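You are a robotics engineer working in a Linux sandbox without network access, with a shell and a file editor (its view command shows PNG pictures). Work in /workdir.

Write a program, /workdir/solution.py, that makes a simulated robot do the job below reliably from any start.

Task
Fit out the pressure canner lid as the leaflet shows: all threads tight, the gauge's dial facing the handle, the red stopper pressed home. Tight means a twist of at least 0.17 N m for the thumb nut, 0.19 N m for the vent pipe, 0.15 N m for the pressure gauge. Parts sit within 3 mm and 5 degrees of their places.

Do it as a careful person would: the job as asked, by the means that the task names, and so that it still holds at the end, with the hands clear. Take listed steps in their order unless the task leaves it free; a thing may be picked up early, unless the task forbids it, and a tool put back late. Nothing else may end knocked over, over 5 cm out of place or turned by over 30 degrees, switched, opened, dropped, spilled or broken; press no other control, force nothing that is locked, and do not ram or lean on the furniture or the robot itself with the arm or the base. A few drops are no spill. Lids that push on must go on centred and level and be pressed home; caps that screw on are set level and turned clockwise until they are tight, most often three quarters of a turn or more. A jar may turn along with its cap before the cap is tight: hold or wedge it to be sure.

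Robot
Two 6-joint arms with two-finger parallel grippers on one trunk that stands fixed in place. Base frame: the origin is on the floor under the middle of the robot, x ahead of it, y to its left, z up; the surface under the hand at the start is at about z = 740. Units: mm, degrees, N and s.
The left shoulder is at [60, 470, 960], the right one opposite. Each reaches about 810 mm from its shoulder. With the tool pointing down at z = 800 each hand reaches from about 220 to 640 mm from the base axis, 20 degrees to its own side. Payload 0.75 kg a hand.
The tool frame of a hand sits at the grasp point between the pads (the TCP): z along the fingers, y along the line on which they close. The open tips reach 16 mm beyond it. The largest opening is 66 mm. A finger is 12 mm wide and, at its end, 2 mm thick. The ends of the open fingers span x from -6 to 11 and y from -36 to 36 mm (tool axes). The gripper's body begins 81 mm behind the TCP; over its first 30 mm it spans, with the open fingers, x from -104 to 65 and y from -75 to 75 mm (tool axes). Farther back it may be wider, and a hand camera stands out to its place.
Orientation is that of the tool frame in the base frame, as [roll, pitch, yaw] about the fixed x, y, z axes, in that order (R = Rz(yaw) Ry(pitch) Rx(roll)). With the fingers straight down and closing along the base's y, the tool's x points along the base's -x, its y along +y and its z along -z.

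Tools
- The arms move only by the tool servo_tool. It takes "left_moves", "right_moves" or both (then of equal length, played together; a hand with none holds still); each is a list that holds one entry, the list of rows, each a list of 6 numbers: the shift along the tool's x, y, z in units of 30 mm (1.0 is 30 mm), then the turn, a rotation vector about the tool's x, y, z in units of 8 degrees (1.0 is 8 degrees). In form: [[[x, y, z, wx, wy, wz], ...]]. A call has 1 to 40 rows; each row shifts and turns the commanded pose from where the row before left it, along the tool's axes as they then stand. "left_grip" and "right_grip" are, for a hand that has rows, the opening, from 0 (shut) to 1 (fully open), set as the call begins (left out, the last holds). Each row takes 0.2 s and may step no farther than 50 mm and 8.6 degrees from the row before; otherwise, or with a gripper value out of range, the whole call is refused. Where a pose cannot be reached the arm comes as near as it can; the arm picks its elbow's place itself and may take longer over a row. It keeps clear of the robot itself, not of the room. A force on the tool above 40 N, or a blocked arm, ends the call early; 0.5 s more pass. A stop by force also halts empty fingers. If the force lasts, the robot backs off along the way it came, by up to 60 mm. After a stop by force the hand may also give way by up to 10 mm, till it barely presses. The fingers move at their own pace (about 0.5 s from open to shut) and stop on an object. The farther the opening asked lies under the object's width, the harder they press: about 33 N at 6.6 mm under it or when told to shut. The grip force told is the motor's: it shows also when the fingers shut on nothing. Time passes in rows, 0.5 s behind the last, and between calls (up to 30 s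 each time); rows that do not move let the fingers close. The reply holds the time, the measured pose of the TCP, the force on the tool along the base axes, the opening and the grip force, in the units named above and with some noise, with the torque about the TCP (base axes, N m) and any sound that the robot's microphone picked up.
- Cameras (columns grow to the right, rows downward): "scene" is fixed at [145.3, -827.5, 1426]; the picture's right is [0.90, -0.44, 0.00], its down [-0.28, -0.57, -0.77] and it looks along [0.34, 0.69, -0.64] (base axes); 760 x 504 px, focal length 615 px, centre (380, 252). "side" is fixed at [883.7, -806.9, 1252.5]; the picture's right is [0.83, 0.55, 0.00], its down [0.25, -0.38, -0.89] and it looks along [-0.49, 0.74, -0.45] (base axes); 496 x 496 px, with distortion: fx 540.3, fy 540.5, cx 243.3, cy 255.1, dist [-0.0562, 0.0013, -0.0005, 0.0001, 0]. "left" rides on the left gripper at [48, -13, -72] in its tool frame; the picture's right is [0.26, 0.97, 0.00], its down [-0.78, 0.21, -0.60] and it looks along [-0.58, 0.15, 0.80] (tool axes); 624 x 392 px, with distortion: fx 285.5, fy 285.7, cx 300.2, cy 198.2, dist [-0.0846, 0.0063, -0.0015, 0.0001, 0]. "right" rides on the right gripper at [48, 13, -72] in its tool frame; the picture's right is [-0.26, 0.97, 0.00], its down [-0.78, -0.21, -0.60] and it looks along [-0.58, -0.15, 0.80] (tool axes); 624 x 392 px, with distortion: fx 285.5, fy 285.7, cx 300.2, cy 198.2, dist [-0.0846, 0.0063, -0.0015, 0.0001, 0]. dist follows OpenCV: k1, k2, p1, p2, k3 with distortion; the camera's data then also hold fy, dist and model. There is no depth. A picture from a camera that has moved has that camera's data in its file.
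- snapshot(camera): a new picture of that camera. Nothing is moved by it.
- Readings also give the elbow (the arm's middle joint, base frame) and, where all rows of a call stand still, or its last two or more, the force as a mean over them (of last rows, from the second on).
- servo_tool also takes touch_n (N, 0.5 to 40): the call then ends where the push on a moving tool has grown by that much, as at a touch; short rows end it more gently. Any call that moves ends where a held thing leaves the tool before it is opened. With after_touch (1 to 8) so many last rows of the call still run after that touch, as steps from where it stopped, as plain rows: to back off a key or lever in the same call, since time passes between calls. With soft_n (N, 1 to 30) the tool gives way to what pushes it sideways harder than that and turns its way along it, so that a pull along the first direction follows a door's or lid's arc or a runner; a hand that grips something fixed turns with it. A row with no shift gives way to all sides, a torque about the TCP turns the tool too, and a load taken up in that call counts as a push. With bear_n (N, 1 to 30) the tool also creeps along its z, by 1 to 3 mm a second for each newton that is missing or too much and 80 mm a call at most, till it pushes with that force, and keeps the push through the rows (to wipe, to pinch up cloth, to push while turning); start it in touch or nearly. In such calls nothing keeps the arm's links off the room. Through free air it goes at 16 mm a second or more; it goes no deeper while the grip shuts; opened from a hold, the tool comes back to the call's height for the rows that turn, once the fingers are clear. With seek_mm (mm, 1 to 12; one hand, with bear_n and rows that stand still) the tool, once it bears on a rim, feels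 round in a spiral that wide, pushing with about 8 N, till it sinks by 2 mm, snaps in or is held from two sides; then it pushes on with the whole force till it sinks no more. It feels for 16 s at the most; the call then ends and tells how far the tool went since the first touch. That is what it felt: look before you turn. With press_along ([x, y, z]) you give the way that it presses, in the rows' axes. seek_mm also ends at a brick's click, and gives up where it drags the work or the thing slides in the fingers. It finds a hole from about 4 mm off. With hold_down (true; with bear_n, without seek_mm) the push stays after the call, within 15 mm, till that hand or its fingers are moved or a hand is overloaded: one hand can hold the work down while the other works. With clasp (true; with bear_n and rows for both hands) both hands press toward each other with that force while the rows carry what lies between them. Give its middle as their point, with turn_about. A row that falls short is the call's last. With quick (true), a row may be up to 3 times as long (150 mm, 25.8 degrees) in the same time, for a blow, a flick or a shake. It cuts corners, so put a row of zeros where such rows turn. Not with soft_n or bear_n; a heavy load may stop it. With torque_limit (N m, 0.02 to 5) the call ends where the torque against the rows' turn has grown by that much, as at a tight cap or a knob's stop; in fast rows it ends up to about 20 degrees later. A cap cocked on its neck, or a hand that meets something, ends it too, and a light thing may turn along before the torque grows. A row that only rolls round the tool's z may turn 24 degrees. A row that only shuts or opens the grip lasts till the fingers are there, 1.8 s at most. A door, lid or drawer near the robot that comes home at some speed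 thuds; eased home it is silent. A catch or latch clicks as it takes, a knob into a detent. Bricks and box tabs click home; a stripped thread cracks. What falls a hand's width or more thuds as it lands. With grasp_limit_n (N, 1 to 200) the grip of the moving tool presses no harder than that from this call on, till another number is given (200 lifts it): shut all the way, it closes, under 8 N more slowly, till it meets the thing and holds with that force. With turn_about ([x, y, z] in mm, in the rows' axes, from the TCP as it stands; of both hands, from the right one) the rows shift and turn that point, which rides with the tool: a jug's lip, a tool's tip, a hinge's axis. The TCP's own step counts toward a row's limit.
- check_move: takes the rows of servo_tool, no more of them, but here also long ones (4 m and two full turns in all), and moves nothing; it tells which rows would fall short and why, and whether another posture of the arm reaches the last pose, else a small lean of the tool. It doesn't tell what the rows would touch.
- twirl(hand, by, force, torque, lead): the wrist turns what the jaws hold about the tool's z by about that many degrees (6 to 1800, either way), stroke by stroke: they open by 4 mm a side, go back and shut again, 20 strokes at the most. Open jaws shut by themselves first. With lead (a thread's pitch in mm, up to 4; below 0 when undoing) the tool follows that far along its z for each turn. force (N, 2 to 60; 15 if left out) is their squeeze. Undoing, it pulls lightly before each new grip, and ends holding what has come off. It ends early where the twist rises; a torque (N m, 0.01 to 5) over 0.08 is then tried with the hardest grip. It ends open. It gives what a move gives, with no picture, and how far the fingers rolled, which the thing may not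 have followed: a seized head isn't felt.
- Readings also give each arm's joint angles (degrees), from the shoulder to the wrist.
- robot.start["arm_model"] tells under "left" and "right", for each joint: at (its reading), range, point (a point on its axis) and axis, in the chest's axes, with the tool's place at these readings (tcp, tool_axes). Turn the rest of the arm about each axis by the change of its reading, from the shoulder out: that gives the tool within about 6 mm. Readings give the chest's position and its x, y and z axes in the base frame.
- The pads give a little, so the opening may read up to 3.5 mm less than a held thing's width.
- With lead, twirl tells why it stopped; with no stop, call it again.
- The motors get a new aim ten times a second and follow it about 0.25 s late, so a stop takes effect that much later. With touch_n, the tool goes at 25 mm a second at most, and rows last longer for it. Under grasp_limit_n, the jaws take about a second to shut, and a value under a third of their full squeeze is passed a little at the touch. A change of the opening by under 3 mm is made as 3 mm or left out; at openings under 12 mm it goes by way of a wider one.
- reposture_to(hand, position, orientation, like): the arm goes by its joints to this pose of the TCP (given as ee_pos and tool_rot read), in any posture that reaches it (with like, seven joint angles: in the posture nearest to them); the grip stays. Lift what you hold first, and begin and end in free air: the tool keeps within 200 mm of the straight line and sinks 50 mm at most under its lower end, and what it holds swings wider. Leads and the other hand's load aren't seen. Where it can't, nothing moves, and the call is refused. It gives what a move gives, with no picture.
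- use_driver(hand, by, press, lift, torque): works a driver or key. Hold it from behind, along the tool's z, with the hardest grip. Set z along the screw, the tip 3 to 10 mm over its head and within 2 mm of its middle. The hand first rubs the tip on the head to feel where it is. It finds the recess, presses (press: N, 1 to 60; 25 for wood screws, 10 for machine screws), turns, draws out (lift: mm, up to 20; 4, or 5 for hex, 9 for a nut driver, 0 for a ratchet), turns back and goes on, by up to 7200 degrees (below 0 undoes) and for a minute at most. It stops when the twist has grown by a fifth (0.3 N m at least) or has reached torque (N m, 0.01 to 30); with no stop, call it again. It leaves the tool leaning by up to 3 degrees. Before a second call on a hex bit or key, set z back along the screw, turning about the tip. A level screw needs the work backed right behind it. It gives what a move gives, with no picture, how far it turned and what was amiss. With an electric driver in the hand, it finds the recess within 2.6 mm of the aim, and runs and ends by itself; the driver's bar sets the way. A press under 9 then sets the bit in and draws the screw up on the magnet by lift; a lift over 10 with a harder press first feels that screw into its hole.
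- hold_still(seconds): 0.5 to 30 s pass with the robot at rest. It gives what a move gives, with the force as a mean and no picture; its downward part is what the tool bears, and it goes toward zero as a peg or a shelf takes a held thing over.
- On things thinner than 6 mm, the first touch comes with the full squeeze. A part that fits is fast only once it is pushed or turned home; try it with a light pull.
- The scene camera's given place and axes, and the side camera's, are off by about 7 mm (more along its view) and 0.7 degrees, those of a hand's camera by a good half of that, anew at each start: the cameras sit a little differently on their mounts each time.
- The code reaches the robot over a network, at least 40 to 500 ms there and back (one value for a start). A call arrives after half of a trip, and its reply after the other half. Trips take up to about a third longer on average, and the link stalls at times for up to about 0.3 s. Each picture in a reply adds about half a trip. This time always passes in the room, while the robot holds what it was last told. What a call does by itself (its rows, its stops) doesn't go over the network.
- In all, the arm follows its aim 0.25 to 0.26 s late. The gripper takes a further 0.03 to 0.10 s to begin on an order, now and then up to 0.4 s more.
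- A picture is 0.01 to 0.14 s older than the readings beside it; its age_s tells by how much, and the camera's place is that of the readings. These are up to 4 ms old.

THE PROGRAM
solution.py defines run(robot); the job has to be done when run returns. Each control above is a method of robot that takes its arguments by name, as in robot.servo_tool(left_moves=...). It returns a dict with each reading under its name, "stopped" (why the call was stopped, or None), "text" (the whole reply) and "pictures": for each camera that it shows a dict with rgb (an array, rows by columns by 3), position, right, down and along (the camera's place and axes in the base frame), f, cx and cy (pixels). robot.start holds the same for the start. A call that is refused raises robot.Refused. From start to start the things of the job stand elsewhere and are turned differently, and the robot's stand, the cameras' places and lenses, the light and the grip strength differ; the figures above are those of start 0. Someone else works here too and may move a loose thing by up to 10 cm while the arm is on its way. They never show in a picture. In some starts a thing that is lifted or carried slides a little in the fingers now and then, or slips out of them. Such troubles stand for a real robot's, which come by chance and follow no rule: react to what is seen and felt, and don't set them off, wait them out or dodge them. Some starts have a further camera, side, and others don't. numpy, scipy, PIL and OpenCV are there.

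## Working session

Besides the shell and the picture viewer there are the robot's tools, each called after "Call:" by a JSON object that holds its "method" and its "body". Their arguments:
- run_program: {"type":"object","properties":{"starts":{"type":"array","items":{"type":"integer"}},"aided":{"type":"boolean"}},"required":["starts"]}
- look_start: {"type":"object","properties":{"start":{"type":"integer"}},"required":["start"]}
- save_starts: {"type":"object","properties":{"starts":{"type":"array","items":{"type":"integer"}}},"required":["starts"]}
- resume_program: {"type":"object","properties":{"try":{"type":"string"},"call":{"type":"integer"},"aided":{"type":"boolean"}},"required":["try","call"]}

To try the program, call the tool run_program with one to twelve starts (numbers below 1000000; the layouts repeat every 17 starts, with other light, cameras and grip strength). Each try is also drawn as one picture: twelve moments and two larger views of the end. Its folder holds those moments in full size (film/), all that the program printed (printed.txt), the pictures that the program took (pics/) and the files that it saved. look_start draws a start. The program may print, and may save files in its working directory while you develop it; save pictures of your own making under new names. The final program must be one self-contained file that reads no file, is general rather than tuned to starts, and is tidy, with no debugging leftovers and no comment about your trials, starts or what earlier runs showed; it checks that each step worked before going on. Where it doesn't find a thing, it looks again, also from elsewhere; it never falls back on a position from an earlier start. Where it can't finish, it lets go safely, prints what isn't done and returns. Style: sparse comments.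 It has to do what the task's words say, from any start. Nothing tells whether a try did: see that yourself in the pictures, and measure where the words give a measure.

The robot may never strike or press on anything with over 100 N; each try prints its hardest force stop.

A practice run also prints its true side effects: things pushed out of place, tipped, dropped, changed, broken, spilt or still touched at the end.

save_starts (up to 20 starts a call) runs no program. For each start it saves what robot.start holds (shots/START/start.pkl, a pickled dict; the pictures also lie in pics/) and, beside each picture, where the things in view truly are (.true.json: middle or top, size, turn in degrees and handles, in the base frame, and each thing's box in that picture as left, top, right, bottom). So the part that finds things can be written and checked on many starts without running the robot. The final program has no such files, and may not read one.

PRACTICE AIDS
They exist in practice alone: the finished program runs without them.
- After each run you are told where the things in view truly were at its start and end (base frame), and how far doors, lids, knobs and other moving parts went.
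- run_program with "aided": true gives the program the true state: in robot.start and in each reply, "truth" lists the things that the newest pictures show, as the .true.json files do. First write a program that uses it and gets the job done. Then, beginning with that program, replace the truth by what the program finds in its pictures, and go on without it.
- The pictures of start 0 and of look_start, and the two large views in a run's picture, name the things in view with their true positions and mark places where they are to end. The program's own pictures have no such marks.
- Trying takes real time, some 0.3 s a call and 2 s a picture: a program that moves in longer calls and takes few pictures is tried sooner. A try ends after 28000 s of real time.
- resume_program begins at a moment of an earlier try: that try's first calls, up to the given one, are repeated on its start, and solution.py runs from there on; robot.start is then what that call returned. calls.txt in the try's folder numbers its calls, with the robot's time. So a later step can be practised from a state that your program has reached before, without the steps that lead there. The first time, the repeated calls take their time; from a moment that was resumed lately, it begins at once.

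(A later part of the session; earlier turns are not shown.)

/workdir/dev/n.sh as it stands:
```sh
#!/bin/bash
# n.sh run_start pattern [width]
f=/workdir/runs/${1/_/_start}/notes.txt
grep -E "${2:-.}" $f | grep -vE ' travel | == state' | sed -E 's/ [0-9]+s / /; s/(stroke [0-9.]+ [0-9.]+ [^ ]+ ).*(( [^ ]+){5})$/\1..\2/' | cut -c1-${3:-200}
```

```bash
cd /workdir; dev/n.sh 022_1 . 400 | awk '/STEP gauge/{f=1} f' | grep -vE 'dragged|last look' | cut -c1-210 | head -120
```

```text
#861 STEP gauge
#861 stage 97 16.59 16.59 [-0.9 -1.5] 0.32
#867 locate gauge 1.16 1.19 [-0.1 0.4 0.4] 90.00 90.84 90.01
#867 pick gauge right 14.47 (0, 0, 7) lean 0.02 90.00
#874 shut [0.8 0.9 -0.2] 22.40 22.20
#876 hold gauge 1.31 [31.0 -0.7 10.7] [0.3 -0.7 -0.1] [-0.1 -0.8 -1.1] 22.40
#876 direct right inf 90.93
#876 hand over gauge right [415.8 -36.0 920.2] (0, 0, 46) 120.00 149.07
#879 hold gauge 1.36 [31.0 -0.7 10.7] [0.1 0.1 -0.1] [0.0 0.0 -0.1] 22.40
#887 sees 0.59 [-1.6 1.3 -1.6] 1.39 [1.0 1.0 1.0 1.0 1.0 1.0 1.0]
#889 sees 0.59 [-0.1 0.2 -1.2] 1.05 [1.0 1.0 1.0 1.0 1.0 1.0 1.0]
#892 shut [0.3 -0.5 -0.8] 55.10 56
#897 hold gauge 1.21 [-6.0 -0.1 7.2] [0.6 -0.1 0.4] [0.5 -1.7 -0.5] 55.10
#897 direct left inf 121.68
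#897 hand over gauge left [405.9 -12.9 842.2] (0, 0, 50) 0.00 121.68
#900 hold gauge 1.18 [-6.4 0.3 7.5] [-0.4 0.4 0.3] [-0.5 -1.0 0.4] 55.10
#908 sees 1.01 [0.3 -0.8 5.0] 3.02 [0.0 1.0 0.0 1.0 1.0 1.0 1.0]
#910 sees 0.98 [-0.1 0.0 0.1] 0.20 [0.0 1.0 0.0 1.0 1.0 1.0 1.0]
#913 shut [0.1 0.5 -0.7] 21.30 22
#918 hold gauge 1.04 [2.3 0.0 23.9] [0.9 0.0 -0.3] [0.2 -0.9 0.2] 21.30
#918 direct right 0.13 1.06
#923 hold gauge 0.99 [-2.7 0.1 24.2] [-5.0 0.1 0.3] [0.0 -26.0 0.1] 21.30
#923 lid 0.71 [0.1 0.1 -0.4] 0.05
#923 TROUBLE a pose is beyond the reach of the right arm
#928 STEP gauge
#928 direct right inf 27.06
#928 hand over gauge right [393.5 -10.6 899.3] (0, 0, 46) 150.00 140.40
#931 hold gauge 0.81 [-2.7 0.0 24.4] [0.0 -0.1 0.2] [-0.0 -0.1 -0.1] 21.30
#939 sees 0.51 [-1.0 1.9 1.1] 1.04 [1.0 1.0 1.0 1.0 1.0 1.0 1.0]
#941 sees 0.52 [-0.2 -0.8 -0.5] 0.49 [1.0 1.0 1.0 1.0 1.0 1.0 1.0]
#945 shut [-0.1 1.3 -0.9] 54.60 56
#950 hold gauge 0.34 [5.9 0.3 4.3] [-0.2 0.3 0.7] [-0.1 -1.0 -0.2] 54.60
#950 direct left inf 150.03
#950 hand over gauge left [401.3 -9.4 880.6] (0, 0, 50) 0.00 150.03
#953 hold gauge 0.52 [7.0 -0.4 6.2] [0.9 -0.4 2.6] [1.3 6.5 -1.5] 54.60
#961 sees 0.70 [2.0 -1.4 10.4] 1.21 [0.0 1.0 0.0 1.0 1.0 1.0 1.0]
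#963 sees 0.64 [0.3 2.1 -0.2] 0.79 [0.0 1.0 0.0 1.0 1.0 1.0 1.0]
#966 shut [-0.1 0.1 -0.3] 22.40 22
#971 hold gauge 1.09 [5.4 0.4 24.6] [3.8 0.4 0.8] [-1.5 25.6 -1.2] 22.40
#971 direct right inf 25.59
#971 hand over gauge right [413.4 -10.3 927.0] (0, 0, 46) 150.00 142.73
#974 hold gauge 1.18 [5.1 0.4 22.3] [-0.3 0.1 -2.3] [-0.0 1.9 -0.2] 21.30
#982 sees 0.93 [-1.4 1.8 -0.6] 0.70 [0.0 1.0 1.0 1.0 1.0 1.0 1.0]
#984 sees 0.86 [0.4 0.8 0.5] 0.38 [0.0 1.0 1.0 1.0 1.0 1.0 1.0]
#987 shut [0.7 0.4 0.1] 54.90 56
#992 hold gauge 1.20 [6.2 -0.2 2.6] [1.0 -0.2 0.0] [-0.8 -0.4 -0.8] 54.90
#992 direct left inf 149.51
#992 hand over gauge left [401.0 -9.5 880.5] (0, 0, 50) 0.00 149.51
#995 hold gauge 1.03 [6.1 -0.1 2.5] [-0.1 0.1 -0.1] [-0.4 -0.3 0.0] 54.90
#1003 sees 0.95 [2.8 -4.0 5.4] 0.81 [0.0 1.0 0.0 1.0 0.0 1.0 1.0]
#1005 sees 0.91 [0.2 0.0 0.0] 0.17 [0.0 1.0 0.0 1.0 0.0 1.0 1.0]
#1009 shut [0.3 -0.5 -0.7] 21.30 22
#1014 hold gauge 0.71 [0.7 0.2 24.5] [-0.5 0.2 0.3] [0.5 0.5 -0.5] 21.30
#1014 direct right 0.26 0.70
#1019 hold gauge 0.96 [0.1 0.2 26.4] [-0.6 -0.0 1.8] [0.0 0.5 0.2] 21.30
#1019 lid 0.69 [0.0 0.4 0.0] 0.00
#1028 insert gauge 0 [0.2 1.0 3.8] [-0.8 0.6 0.4] [0.1 1.1 -0.8] [-0.2 0.5 -1.9] [0.1 0.7 -2.0] [8.0 6.5 13.8]
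#1037 insert gauge 1 [-0.8 0.4 0.1] [1.1 1.7 0.2] [0.4 1.4 -1.5] [0.6 1.4 -1.5] [0.7 1.3 -1.6] [-0.9 -0.2 12.3]
#1046 insert gauge 2 [-2.0 -0.8 3.2] [-1.4 -0.1 1.1] [0.0 -0.3 -1.2] [0.1 -0.2 -1.2] [0.2 -0.2 -1.4] [7.7 6.6 15.0]
#1048 hold gauge 0.89 [0.6 0.3 27.1] [0.6 0.2 0.7] [0.3 -0.6 0.1] 21.30
#1048 lid 0.68 [-0.3 -2.3 -0.1] 0.52
#1053 insert gauge 3 [-0.2 0.4 4.9] [-0.5 0.3 1.0] [-0.7 -1.0 -1.5] [-0.6 -0.9 -1.5] [-0.4 -0.8 -1.5] [7.1 5.1 14.6]
#1059 insert gauge 4 [-0.7 1.3 1.9] [-0.9 -0.1 -0.4] [-0.9 0.2 -0.4] [-0.4 0.2 -0.5] [0.9 0.1 -0.9] [6.9 5.4 15.1]
#1064 insert gauge 5 [-0.8 -1.5 4.1] [-1.2 -2.2 1.9] [-0.8 -1.4 -1.0] [-0.6 -1.4 -1.1] [-0.4 -1.4 -1.1] [9.1 8.1 12.6]
#1066 hold gauge 0.94 [0.5 0.3 28.5] [-0.1 -0.0 1.3] [0.0 0.1 -0.2] 21.30
#1066 lid 0.73 [-0.1 -0.8 0.0] 0.21
#1075 insert gauge 6 [-0.8 0.5 2.6] [-1.5 -1.0 0.1] [-1.1 -0.3 -1.7] [-0.9 0.0 -1.8] [-0.7 0.2 -1.7] [-17.1 -14.2 6.5]
#1084 insert gauge 7 [-1.6 0.9 4.3] [-1.2 -0.9 -1.3] [-1.1 -0.8 -1.2] [-0.9 -0.8 -1.3] [-0.8 -0.8 -1.4] [-9.1 -8.6 12.3]
#1091 insert gauge 8 [0.6 -1.0 1.6] [0.6 -1.2 1.7] [0.4 -1.2 1.2] [0.8 -0.2 -0.1] [0.2 -1.4 -1.1] [3.7 3.0 14.8]
#1092 TROUBLE the gauge does not go on
#1097 STEP gauge
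#1097 direct right 0.20 1.00
#1101 hold gauge 0.91 [0.8 0.2 29.6] [0.3 -0.1 1.1] [-0.1 -0.3 0.3] 21.30
#1101 lid 0.68 [0.1 -2.8 -0.0] 0.76
#1107 insert gauge 0 [-0.3 0.3 4.2] [-0.3 0.2 2.0] [0.2 0.5 0.8] [-0.4 -0.6 -1.7] [-0.1 -0.6 -1.8] [7.1 6.1 11.4]
#1114 insert gauge 1 [1.4 1.1 5.2] [1.4 1.2 1.4] [-0.3 -0.2 -1.5] [-0.3 -0.2 -1.5] [-0.2 -0.2 -1.5] [-14.9 -15.0 6.5]
#1122 insert gauge 2 [-1.7 0.1 4.1] [-0.7 1.1 3.4] [-0.0 -0.3 -1.1] [0.2 -0.3 -1.2] [0.2 -0.1 -1.1] [3.3 2.0 11.5]
#1124 hold gauge 0.90 [0.8 0.2 31.0] [0.0 0.0 1.4] [0.1 -1.0 -0.1] 21.30
#1124 lid 0.69 [-0.2 -1.6 -0.0] 0.56
#1130 insert gauge 3 [0.0 -0.5 3.5] [-0.7 -0.4 -1.6] [-0.7 -0.3 -1.6] [-0.7 -0.3 -1.6] [-0.3 -0.2 -1.7] [6.4 5.6 13.8]
#1139 insert gauge 4 [-1.0 0.4 1.4] [-0.0 1.3 1.1] [-0.3 0.3 -1.1] [-0.2 0.3 -1.2] [0.0 0.4 -1.2] [-7.4 -7.6 7.6]
#1148 insert gauge 5 [-0.8 -0.0 2.4] [-1.1 -0.2 1.6] [-1.1 -0.4 1.7] [-0.4 0.1 1.7] [0.8 0.7 1.3] [-1.9 -2.3 14.0]
#1150 hold gauge 1.08 [0.8 -0.1 31.9] [0.0 -0.3 1.0] [-0.3 0.0 0.1] 21.30
#1150 lid 0.71 [-0.3 -3.1 -0.0] 0.83
#1155 insert gauge 6 [-0.2 0.4 3.6] [0.7 1.2 0.9] [0.3 0.8 -0.5] [-0.2 0.4 -2.0] [0.0 0.4 -2.1] [2.3 1.1 13.1]
#1160 stroke 52.13 21.30 1:0.11 46:0.04 91:0.06 136:0.07 149:0.08
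#1167 lid 0.67 [0.2 0.4 0.4] 0.18
#1167 regrip 0.62 [-0.1 -0.0 52.9] -11.97
#1177 stroke 50.39 21.30 13:0.03 58:0.06 103:0.06 148:0.04 149:0.06
#1184 lid 0.68 [0.2 0.3 -0.3] 0.13
#1184 regrip 0.65 [0.0 0.0 50.7] 167.14
#1191 stroke 49.57 21.30 13:0.05 58:0.10 103:0.11 148:0.07 149:0.02
#1198 lid 0.65 [-0.1 -0.5 0.3] 0.11
#1198 regrip 0.61 [-0.1 -0.0 51.5] -12.85
#1206 stroke 50.27 21.30 14:0.03 59:0.07 104:0.04 149:0.10 149:0.06
#1213 lid 0.66 [-0.0 0.3 -0.3] 0.06
#1213 regrip 0.59 [0.0 -0.0 50.3] 167.38
#1224 stroke 48.96 21.30 13:0.07 .. 103:0.02 119:0.05 133:0.05 148:0.02 149:0.06
#1231 lid 0.67 [-0.0 0.1 0.0] 0.14
#1231 regrip 0.63 [-0.0 -0.0 50.5] -12.64
#1246 stroke 48.78 21.30 -16:0.05 .. 104:0.04 118:0.06 133:0.06 149:0.04 149:0.03
#1253 lid 0.66 [-0.0 0.2 0.2] 0.13
#1253 regrip 0.64 [0.0 0.0 48.1] 167.33
#1269 stroke 47.11 21.30 -16:0.04 .. 103:-0.01 119:0.01 133:0.01 149:0.01 149:0.09
#1276 lid 0.68 [-0.0 -0.7 -0.1] 0.12
#1276 regrip 0.66 [-0.1 0.1 48.6] -12.06
#1295 stroke 47.74 21.30 -16:0.07 .. 117:0.15 131:0.29 134:0.31 137:0.28 139:0.48
#1304 lid 0.54 [0.2 0.3 -0.0] 0.34
#1304 VERIFY gauge 1.13 [-0.1 -0.1 47.4] 0.16 177.33 felt 47.63
#1304 STEP stopper
#1304 stage 97 1.51 1.51 [-1.0 -7.8] -2.14
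#1310 locate stopper 1.54 1.52 [-0.4 0.4 3.2] 0.00 1.56 0.00
#1310 pick stopper right 0.57 (0, 0, 13.5) lean 16.38 15.00
#1316 shut [-0.5 0.2 0.2] 18.70 20.60
#1318 hold stopper 1.30 [0.2 0.4 10.5] [-0.6 0.4 -4.1] [0.7 -22.7 0.2] 18.70
#1318 direct right inf 37.42
#1318 hand over stopper right [380.3 -39.9 892.9] (0, 0, 13.5) 180.00 142.58
#1321 hold stopper 1.24 [-0.7 0.4 12.3] [-1.0 0.0 1.8] [0.1 0.8 0.0] 18.70
#1329 sees 0.75 [-2.1 1.9 -3.5] 1.71 [1.0 0.0 1.0 0.0 1.0 0.0 1.0]
#1331 sees 0.74 [0.4 0.2 0.2] 1.55 [1.0 0.0 1.0 0.0 1.0 0.0 1.0]
```

```bash
cd /workdir && wc -l src/*.py dev/*.py && cat src/a_base.py src/b_calib.py
```

```text
   185 src/a_base.py
   198 src/b_calib.py
   173 src/c_arm.py
   172 src/d_shapes.py
    76 src/e_parts.py
   239 src/f_finder.py
   118 src/g_scene.py
   169 src/h_plan.py
   186 src/i_bench.py
   170 src/j_handling.py
   196 src/k_fitting.py
   111 src/l_staging.py
    93 src/m_job.py
    20 dev/aims.py
    27 dev/base0.py
     1 dev/cal7.py
    12 dev/cal_all.py
     7 dev/calls.py
    11 dev/cam.py
    23 dev/e10.py
    11 dev/e11.py
    11 dev/e12.py
    23 dev/e13.py
     9 dev/e14.py
    34 dev/e15.py
    54 dev/e5.py
    27 dev/e6.py
    11 dev/e7.py
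    17 dev/e8.py
    18 dev/e9.py
     8 dev/ed.py
    28 dev/fit1.py
    25 dev/kin.py
   111 dev/lib.py
    11 dev/mont.py
    46 dev/rec.py
    85 dev/sfm.py
    23 dev/show.py
    21 dev/t1.py
    18 dev/t10.py
    13 dev/t11.py
    17 dev/t12.py
    25 dev/t13.py
    27 dev/t14.py
    16 dev/t15.py
    34 dev/t16.py
    13 dev/t17.py
    16 dev/t18.py
    21 dev/t19.py
    17 dev/t2.py
    19 dev/t20.py
     9 dev/t21.py
    16 dev/t22.py
     8 dev/t23.py
    20 dev/t24.py
     6 dev/t25.py
    21 dev/t26.py
     8 dev/t27.py
    13 dev/t28.py
    28 dev/t29.py
    11 dev/t3.py
    23 dev/t30.py
    14 dev/t31.py
    31 dev/t32.py
    20 dev/t33.py
    13 dev/t4.py
    50 dev/t5.py
    33 dev/t6.py
    14 dev/t7.py
    25 dev/t8.py
    44 dev/t9.py
     9 dev/truth.py
     8 dev/txt.py
    75 dev/x.py
  3495 total
"""Fits out a pressure canner lid with two arms. Lengths in mm, angles in degrees."""
import copy
import functools
import itertools

import cv2
import numpy as np
from scipy import ndimage, sparse
from scipy.spatial import ConvexHull
from scipy.spatial.transform import Rotation

HANDS = ('left', 'right')
EX, EY, EZ = np.eye(3)
TABLE_Z, BOARD_Z = 740.0, 750.0


class Trouble(Exception):
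    """A step did not work."""


# ---------------------------------------------------------------- geometry

def unit(v):
    v = np.asarray(v, float)
    return v / np.maximum(np.linalg.norm(v, axis=-1, keepdims=True), 1e-12)


def norm(v):
    return float(np.linalg.norm(v))


def cross(a, b):
    return np.array([a[1] * b[2] - a[2] * b[1], a[2] * b[0] - a[0] * b[2], a[0] * b[1] - a[1] * b[0]])


def skew(v):
    s = np.zeros(v.shape[:-1] + (3, 3))
    s[..., 2, 1], s[..., 0, 2], s[..., 1, 0] = v[..., 0], v[..., 1], v[..., 2]
    return s - np.swapaxes(s, -1, -2)


def rot(vector):
    vector = np.radians(np.asarray(vector, float))
    if vector.ndim == 1:
        return cv2.Rodrigues(vector)[0]
    return Rotation.from_rotvec(vector.reshape(-1, 3)).as_matrix().reshape(*vector.shape, 3)


def rotvec(matrix):
    return Rotation.from_matrix(matrix).as_rotvec(degrees=True)


def wrap(angle, period=360.0):
    return (angle + period / 2) % period - period / 2


def heading(v):
    return float(np.degrees(np.arctan2(v[1], v[0])))


def bearing(angle):
    return np.array([np.cos(np.radians(angle)), np.sin(np.radians(angle)), 0.0])


def angle_between(a, b):
    return float(np.degrees(np.arccos(np.clip(unit(a) @ unit(b), -1, 1))))


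def pose(position=(0, 0, 0), rotation=np.eye(3)):
    t = np.zeros(np.broadcast_shapes(np.shape(position)[:-1], np.shape(rotation)[:-2]) + (4, 4))
    t[..., :3, :3], t[..., :3, 3], t[..., 3, 3] = rotation, position, 1
    return t


def spun(angle):
    return pose(rotation=rot(np.multiply.outer(angle, EZ)))


def inverse(t):
    return np.linalg.inv(t)


def apply(t, points):
    """Points carried by one pose, or by each of many."""
    shift = t[:3, 3] if t.ndim == 2 else t[..., None, :3, 3]
    return np.asarray(points, float) @ np.swapaxes(t[..., :3, :3], -1, -2) + shift


def shifted(t, by):
    return pose(by) @ t


def turned(t, vector, about):
    return pose(about, rot(vector)) @ pose(-np.asarray(about, float)) @ t


def blend(a, b, share):
    turn = rotvec(b[:3, :3] @ a[:3, :3].T)
    return pose(a[:3, 3] + share * (b[:3, 3] - a[:3, 3]), rot(share * turn) @ a[:3, :3])


def upright(t):
    return pose(t[:3, 3]) @ spun(heading(t[:3, 0]))


def tilt(t):
    return angle_between(t[:3, 2], EZ)


def turn_between(a, b):
    return norm(rotvec(a[:3, :3] @ b[:3, :3].T))


def frame_along(z, x=EX):
    """A rotation with this z axis and its x axis as near to x as can be."""
    z = unit(z)
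    y = cross(z, x)
    y = unit(y if norm(y) > 1e-6 else cross(z, EY))
    return np.column_stack([cross(y, z), y, z])


def pointing_down(facing, lean=0.0):
    """Tool axes: the camera looks toward `facing`, and the fingers lean that way by `lean`."""
    return rot(facing * EZ) @ rot(-lean * EY) @ np.diag([-1.0, 1.0, -1.0])


# ---------------------------------------------------------------- kinematics

UPPER_ARM = np.array([59.55, 0.0, 300.0])
FOREARM, HAND_LENGTH = 300.0, 199.7
JOINT_LOW = np.array([-165.0, -95.0, 22.0, -148.0, 14.0, -168.0])
JOINT_HIGH = np.array([165.0, 68.0, 152.0, 148.0, 122.0, 168.0])
PLANK_EDGE = np.array([198.0, 851.0])
KNUCKLES = np.array([(x, side * y, z) for side in (1, -1) for x, y, z in
                     [(-93, 10, -113), (-3, 64, -85), (44, 0, -83), (7, 17, -6), (-3, 41, -48), (5, 29, -159)]])


def off_plank(tools):
    """How much room a hand has to spare from the plank that the arms stand on."""
    return np.linalg.norm((apply(tools, KNUCKLES)[..., ::2] - PLANK_EDGE).clip(0), axis=-1).min(-1) - 12


class Chain:
    """The six joints of one arm."""

    def __init__(self, hand):
        self.side = 1.0 if hand == 'left' else -1.0
        self.shoulder = np.array([60.0, 470.0 * self.side, 960.0])
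        roll = -self.side * EZ
        self.axes = np.array([roll, EY, EY, roll, EY, roll])
        self.links = np.array([0 * EZ, UPPER_ARM, 0 * EZ, FOREARM * EZ, 0 * EZ, HAND_LENGTH * EZ])

    def frames(self, q):
        """The tool's pose, and a point and the axis of each joint."""
        r, p, points, axes = np.eye(3), self.shoulder, [], []
        for angle, axis, link in zip(q, self.axes, self.links):
            points.append(p)
            axes.append(r @ axis)
            r = r @ rot(angle * axis)
            p = p + r @ link
        return pose(p, r), np.array(points), np.array(axes)

    def forward(self, q):
        return self.frames(q)[0]

    def solve(self, tool):
        """Joint angles for one pose or many, elbow up; beyond its length, those of the stretched arm."""
        x, y, z = np.moveaxis(tool[..., :3, 3] - HAND_LENGTH * tool[..., :3, 2] - self.shoulder, -1, 0)
        upper, offset = norm(UPPER_ARM), np.arctan2(UPPER_ARM[0], UPPER_ARM[2])
        cosine = np.clip((x * x + y * y + z * z - upper ** 2 - FOREARM ** 2) / (2 * upper * FOREARM), -1, 1)
        bend = np.arccos(cosine)
        lift = np.arctan2(np.hypot(x, y), z) - np.arctan2(FOREARM * np.sin(bend), upper + FOREARM * cosine)
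        waist, shoulder, elbow = np.degrees([np.arctan2(y, x), lift - offset, bend + offset])
        r = rot(np.multiply.outer(-shoulder - elbow, EY)) @ rot(np.multiply.outer(-waist, EZ)) @ tool[..., :3, :3]
        forearm, pitch, roll = np.degrees([np.arctan2(r[..., 1, 2], r[..., 0, 2]), np.arccos(r[..., 2, 2].clip(-1, 1)),
                                           np.arctan2(r[..., 2, 1], -r[..., 2, 0])])
        return np.stack([-self.side * waist, shoulder, elbow, -self.side * forearm, pitch, -self.side * roll], -1)

    def gravity(self, q):
        """The joints' torques (N m) under the arm's own weight, roughly."""
        tool, points, axes = self.frames(q)
        masses = [(0.8, (points[1] + points[2]) / 2, 1), (0.8, (points[2] + points[4]) / 2, 2),
                  (0.9, points[4] + 75 * tool[:3, 2], 5)]
        return np.array([sum(cross(c - points[j], -9.8e-3 * m * EZ) @ axes[j] for m, c, last in masses if j <= last)
                         for j in range(6)])


# ---------------------------------------------------------------- cameras and calibration

CAMERA_MOUNT = {'left': pose([48.35, -12.85, -72.3], rot([-31.17, -23.98, 72.40])),
                'right': pose([48.35, 12.85, -72.3], rot([-25.68, -33.38, 100.87]))}


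class ArmModel:
    """Where an arm's tool and camera truly are, given its motor readings."""

    # joint offsets, joint sag per N m, shift and turn of the camera on its mount, shift of the shoulder
    SPREAD = np.array([1.5, 1, 1, 3, 3, 3, 1e-3, 0.02, 0.03, 0.1, 0.2, 1e-3, 5, 5, 5, 0.45, 0.45, 0.45, 2, 2, 2])

    def __init__(self, hand):
        self.hand, self.chain, self.values = hand, Chain(hand), np.zeros(len(self.SPREAD))
        self.camera_offset, self.grey = np.zeros(3), np.zeros(3)

    def true_angles(self, q):
        return q + self.values[:6] + self.values[6:12] * self.chain.gravity(q)

    def tool(self, q):
        return shifted(self.chain.forward(self.true_angles(q)), self.values[18:])

    def mount(self):
        nominal = CAMERA_MOUNT[self.hand]
        return pose(nominal[:3, 3] + self.values[12:15], rot(self.values[15:18]) @ nominal[:3, :3])

    def motor_angles(self, tool):
        """The readings at which the tool is truly at this pose."""
        q = self.chain.solve(shifted(tool, -self.values[18:]))
        return q - self.values[:6] - self.values[6:12] * self.chain.gravity(q)

    def strain(self, tools):
        """For each pose: 0 well within the arm's range, more near its ends, infinite beyond."""
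        q = self.chain.solve(shifted(tools, -self.values[18:])) - self.values[:6]
        room = np.minimum(q - JOINT_LOW, JOINT_HIGH - q) / [20, 8, 35, 30, 15, 25]
        room = np.concatenate([room, off_plank(tools)[..., None] / 20], -1)
        return np.where(room.min(-1) < 0, np.inf, ((1 - room).clip(0) ** 2).sum(-1))

    def camera_slopes(self, q):
        """The camera's pose, and how it turns (rad) and shifts with each of the values."""
        tool, points, axes = self.chain.frames(self.true_angles(q))
        camera = tool @ self.mount()
        joints = np.radians(np.vstack([axes.T, np.cross(axes, camera[:3, 3] - points).T]))
        none = np.zeros((3, 3))
        mount = np.block([[none, np.radians(tool[:3, :3]), none], [tool[:3, :3], none, np.eye(3)]])
        return shifted(camera, self.values[18:]), np.hstack([joints, joints * self.chain.gravity(q), mount])


class View:
    """One picture of a hand's camera, with the readings that belong to it."""

    def __init__(self, picture, model, opening):
        self.rgb, self.model, self.opening = np.asarray(picture['rgb']), model, opening
        axes = Rotation.from_matrix(np.column_stack([picture[k] for k in ('right', 'down', 'along')])).as_matrix()
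        self.given = pose(picture['position'], axes) @ inverse(CAMERA_MOUNT[model.hand])
        self.matrix = np.array([[picture['f'], 0, picture['cx']], [0, picture.get('fy', picture['f']), picture['cy']],
                                [0, 0, 1.0]])
        self.dist = np.array(picture.get('dist', np.zeros(5)), float)
        self.shape = self.rgb.shape[:2]
        smooth = cv2.GaussianBlur(16 * np.sqrt(self.rgb.astype(np.float32)), (0, 0), 0.6)
        self.slope_x, self.slope_y = (cv2.Scharr(smooth, -1, dx, 1 - dx) / 32 for dx in (1, 0))
        self.faint, self.layers = 4.0, None
        self.clear = np.full(self.shape, 255, np.uint8)
        self.update()

    def update(self):
        self.q = self.model.chain.solve(shifted(self.given, -self.model.camera_offset))
        self.tool = self.model.tool(self.q)
        self.camera = self.tool @ self.model.mount()
        self.eye = self.camera[:3, 3]

    def project(self, points):
        """Pixels of points; those behind the camera or far beside it land outside the picture."""
        local = (np.asarray(points, float) - self.eye) @ self.camera[:3, :3]
        depth = np.maximum(local[..., 2], 1e-3)
        x, y = local[..., 0] / depth, local[..., 1] / depth
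        r2 = np.minimum(x * x + y * y, 4.0)
        k1, k2, p1, p2, k3 = self.dist
        gain = 1 + r2 * (k1 + r2 * (k2 + r2 * k3))
        xc, yc = np.clip(x, -2, 2), np.clip(y, -2, 2)
        u = x * gain + 2 * p1 * xc * yc + p2 * (r2 + 2 * xc * xc)
        v = y * gain + 2 * p2 * xc * yc + p1 * (r2 + 2 * yc * yc)
        return np.clip(np.stack([u, v], -1) * np.diag(self.matrix)[:2] + self.matrix[:2, 2], -5e3, 5e3)

    def shows(self, pixels):
        column, row = np.rint(pixels[..., 0]).astype(int), np.rint(pixels[..., 1]).astype(int)
        inside = (column > 1) & (column < self.shape[1] - 2) & (row > 1) & (row < self.shape[0] - 2)
        return inside & (self.clear[row * inside, column * inside] > 0)

    def undistort(self, pixels):
        pixels = np.asarray(pixels, float).reshape(-1, 1, 2)
        return cv2.undistortPointsIter(pixels, self.matrix, self.dist, None, None, (3, 20, 1e-6))[:, 0]

    def rays(self, pixels):
        flat = self.undistort(pixels)
        return unit(np.column_stack([flat, np.ones(len(flat))]) @ self.camera[:3, :3].T)

    def on_level(self, pixels, z):
        rays = self.rays(pixels)
        return self.eye + rays * ((z - self.eye[2]) / np.minimum(rays[:, 2], -1e-3))[:, None]


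def feature_tracks(views, masks):
    """Points seen in three views or more: rough places, and rows of (view, point, x, y)."""
    sift = cv2.SIFT_create(1200, contrastThreshold=0.015, enable_precise_upscale=True)
    found = []
    for view, mask in zip(views, masks):
        keys, marks = sift.detectAndCompute(cv2.cvtColor(view.rgb, cv2.COLOR_RGB2GRAY), mask.astype(np.uint8))
        if len(keys) < 10:
            found.append(None)
            continue
        pixels, spot = np.unique(np.array([k.pt for k in keys]), axis=0, return_inverse=True)
        marks = np.sqrt(marks / marks.sum(1, keepdims=True))
        found.append((view.undistort(pixels), view.rays(pixels), spot.ravel(), marks))
    parent = {}

    def root(a):
        while parent.setdefault(a, a) != a:
            a = parent[a]
        return a

    for i, j in itertools.combinations([k for k, f in enumerate(found) if f], 2):
        (flat_i, rays_i, spot_i, marks_i), (flat_j, rays_j, spot_j, marks_j) = found[i], found[j]
        plane = unit(np.cross(views[i].eye - views[j].eye, rays_i[spot_i]))
        alike = (marks_i @ marks_j.T) * (np.abs(plane @ rays_j[spot_j].T) < 0.2)
        rows, best = np.arange(len(alike)), alike.argmax(1)
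        first, mutual = alike[rows, best], alike.argmax(0)[best] == rows
        alike[rows, best] = 0
        good = mutual & (1 - first < 0.6 * (1 - alike.max(1)))
        a, b = spot_i[good], spot_j[best[good]]
        if len(a) < 14:
            continue
        _, keep = cv2.findEssentialMat(flat_i[a], flat_j[b], np.eye(3), cv2.RANSAC, 0.99, 0.003, 300)
        if keep is not None and keep.sum() >= max(12, 0.3 * len(a)):
            for m, n in zip(a[keep[:, 0] > 0], b[keep[:, 0] > 0]):
                parent[root((i, m))] = root((j, n))
    tracks = {}
    for node in list(parent):
        tracks.setdefault(root(node), []).append(node)
    points, seen = [], []
    for track in tracks.values():
        if len(track) < 3 or len({i for i, _ in track}) < len(track):
            continue
        rays, eyes = np.array([found[i][1][m] for i, m in track]), np.array([views[i].eye for i, _ in track])
        across = np.eye(3) - rays[:, :, None] * rays[:, None]
        if np.linalg.eigvalsh(across.mean(0))[0] < 0.004:
            continue
        point = np.linalg.solve(across.sum(0), np.einsum('nij,nj->i', across, eyes))
        if ((point - eyes) * rays).sum(1).min() > 80:
            seen += [(i, len(points), *found[i][0][m]) for i, m in track]
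            points.append(point)
    return np.array(points), np.array(seen)


def adjust(views, points, seen, rounds=22):
    """Fits both arm models and the points to the sightings. Returns each sighting's miss (px)."""
    models = list(dict.fromkeys(v.model for v in views))
    size, count = len(ArmModel.SPREAD), len(views)
    which, point = seen[:, 0].astype(int), seen[:, 1].astype(int)
    play = np.zeros((count, 6))
    stiffness = 1 / np.r_[np.tile(ArmModel.SPREAD, len(models)), np.tile([4e-4] * 3 + [0.15] * 3, count)] ** 2
    focal, rows = views[0].matrix[0, 0], np.repeat(np.arange(2 * len(seen)), 9)
    columns = np.repeat(np.hstack([6 * which[:, None] + np.arange(6), 6 * count + 3 * point[:, None] + np.arange(3)]), 2, 0)
    for step in range(rounds):
        slopes = np.hstack([np.zeros((6 * count, size * len(models))), np.eye(6 * count)])
        cameras = np.zeros((count, 4, 4))
        for i, view in enumerate(views):
            k = size * models.index(view.model)
            camera, slopes[6 * i:6 * i + 6, k:k + size] = view.model.camera_slopes(view.q)
            cameras[i] = pose(camera[:3, 3] + play[i, 3:], rot(np.degrees(play[i, :3])) @ camera[:3, :3])
        offset, back = points[point] - cameras[which, :3, 3], cameras[which, :3, :3].transpose(0, 2, 1)
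        local = np.einsum('nij,nj->ni', back, offset)
        depth = np.maximum(local[:, 2:], 20)
        miss = focal * (local[:, :2] / depth - seen[:, 2:])
        length = np.linalg.norm(miss, axis=1)
        weight = 1 / (0.4 * np.sqrt(1 + (length / max(0.5, 12 * 0.75 ** step)) ** 2))
        lens = np.concatenate([np.eye(2) / depth[:, :, None], -(local[:, :2] / depth ** 2)[:, :, None]], 2)
        by_point = focal * weight[:, None, None] * lens @ back
        blocks = np.concatenate([by_point @ skew(offset), -by_point, by_point], 2)
        jacobian = sparse.csr_matrix((blocks.ravel(), (rows, columns.ravel())))
        by_camera, by_points = jacobian[:, :6 * count], jacobian[:, 6 * count:]
        own = np.tile(1e-5 * np.eye(3), (len(points), 1, 1))
        np.add.at(own, point, by_point.transpose(0, 2, 1) @ by_point)
        own = sparse.bsr_matrix((np.linalg.inv(own), np.arange(len(points)), np.arange(len(points) + 1)))
        shared, residual = by_camera.T @ by_points, (miss * weight[:, None]).ravel()
        pull = by_points.T @ residual
        normal = slopes.T @ (by_camera.T @ by_camera - shared @ own @ shared.T).toarray() @ slopes + np.diag(stiffness)
        drift = np.r_[np.ravel([m.values for m in models]), play.ravel()]
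        change = -np.linalg.solve(normal, slopes.T @ (by_camera.T @ residual - shared @ (own @ pull)) + stiffness * drift)
        points = points - (own @ (pull + shared.T @ (slopes @ change))).reshape(-1, 3)
        for k, model in enumerate(models):
            model.values = model.values + change[size * k:size * (k + 1)]
        play += change[size * len(models):].reshape(-1, 6)
    for view in views:
        view.update()
    return length
```

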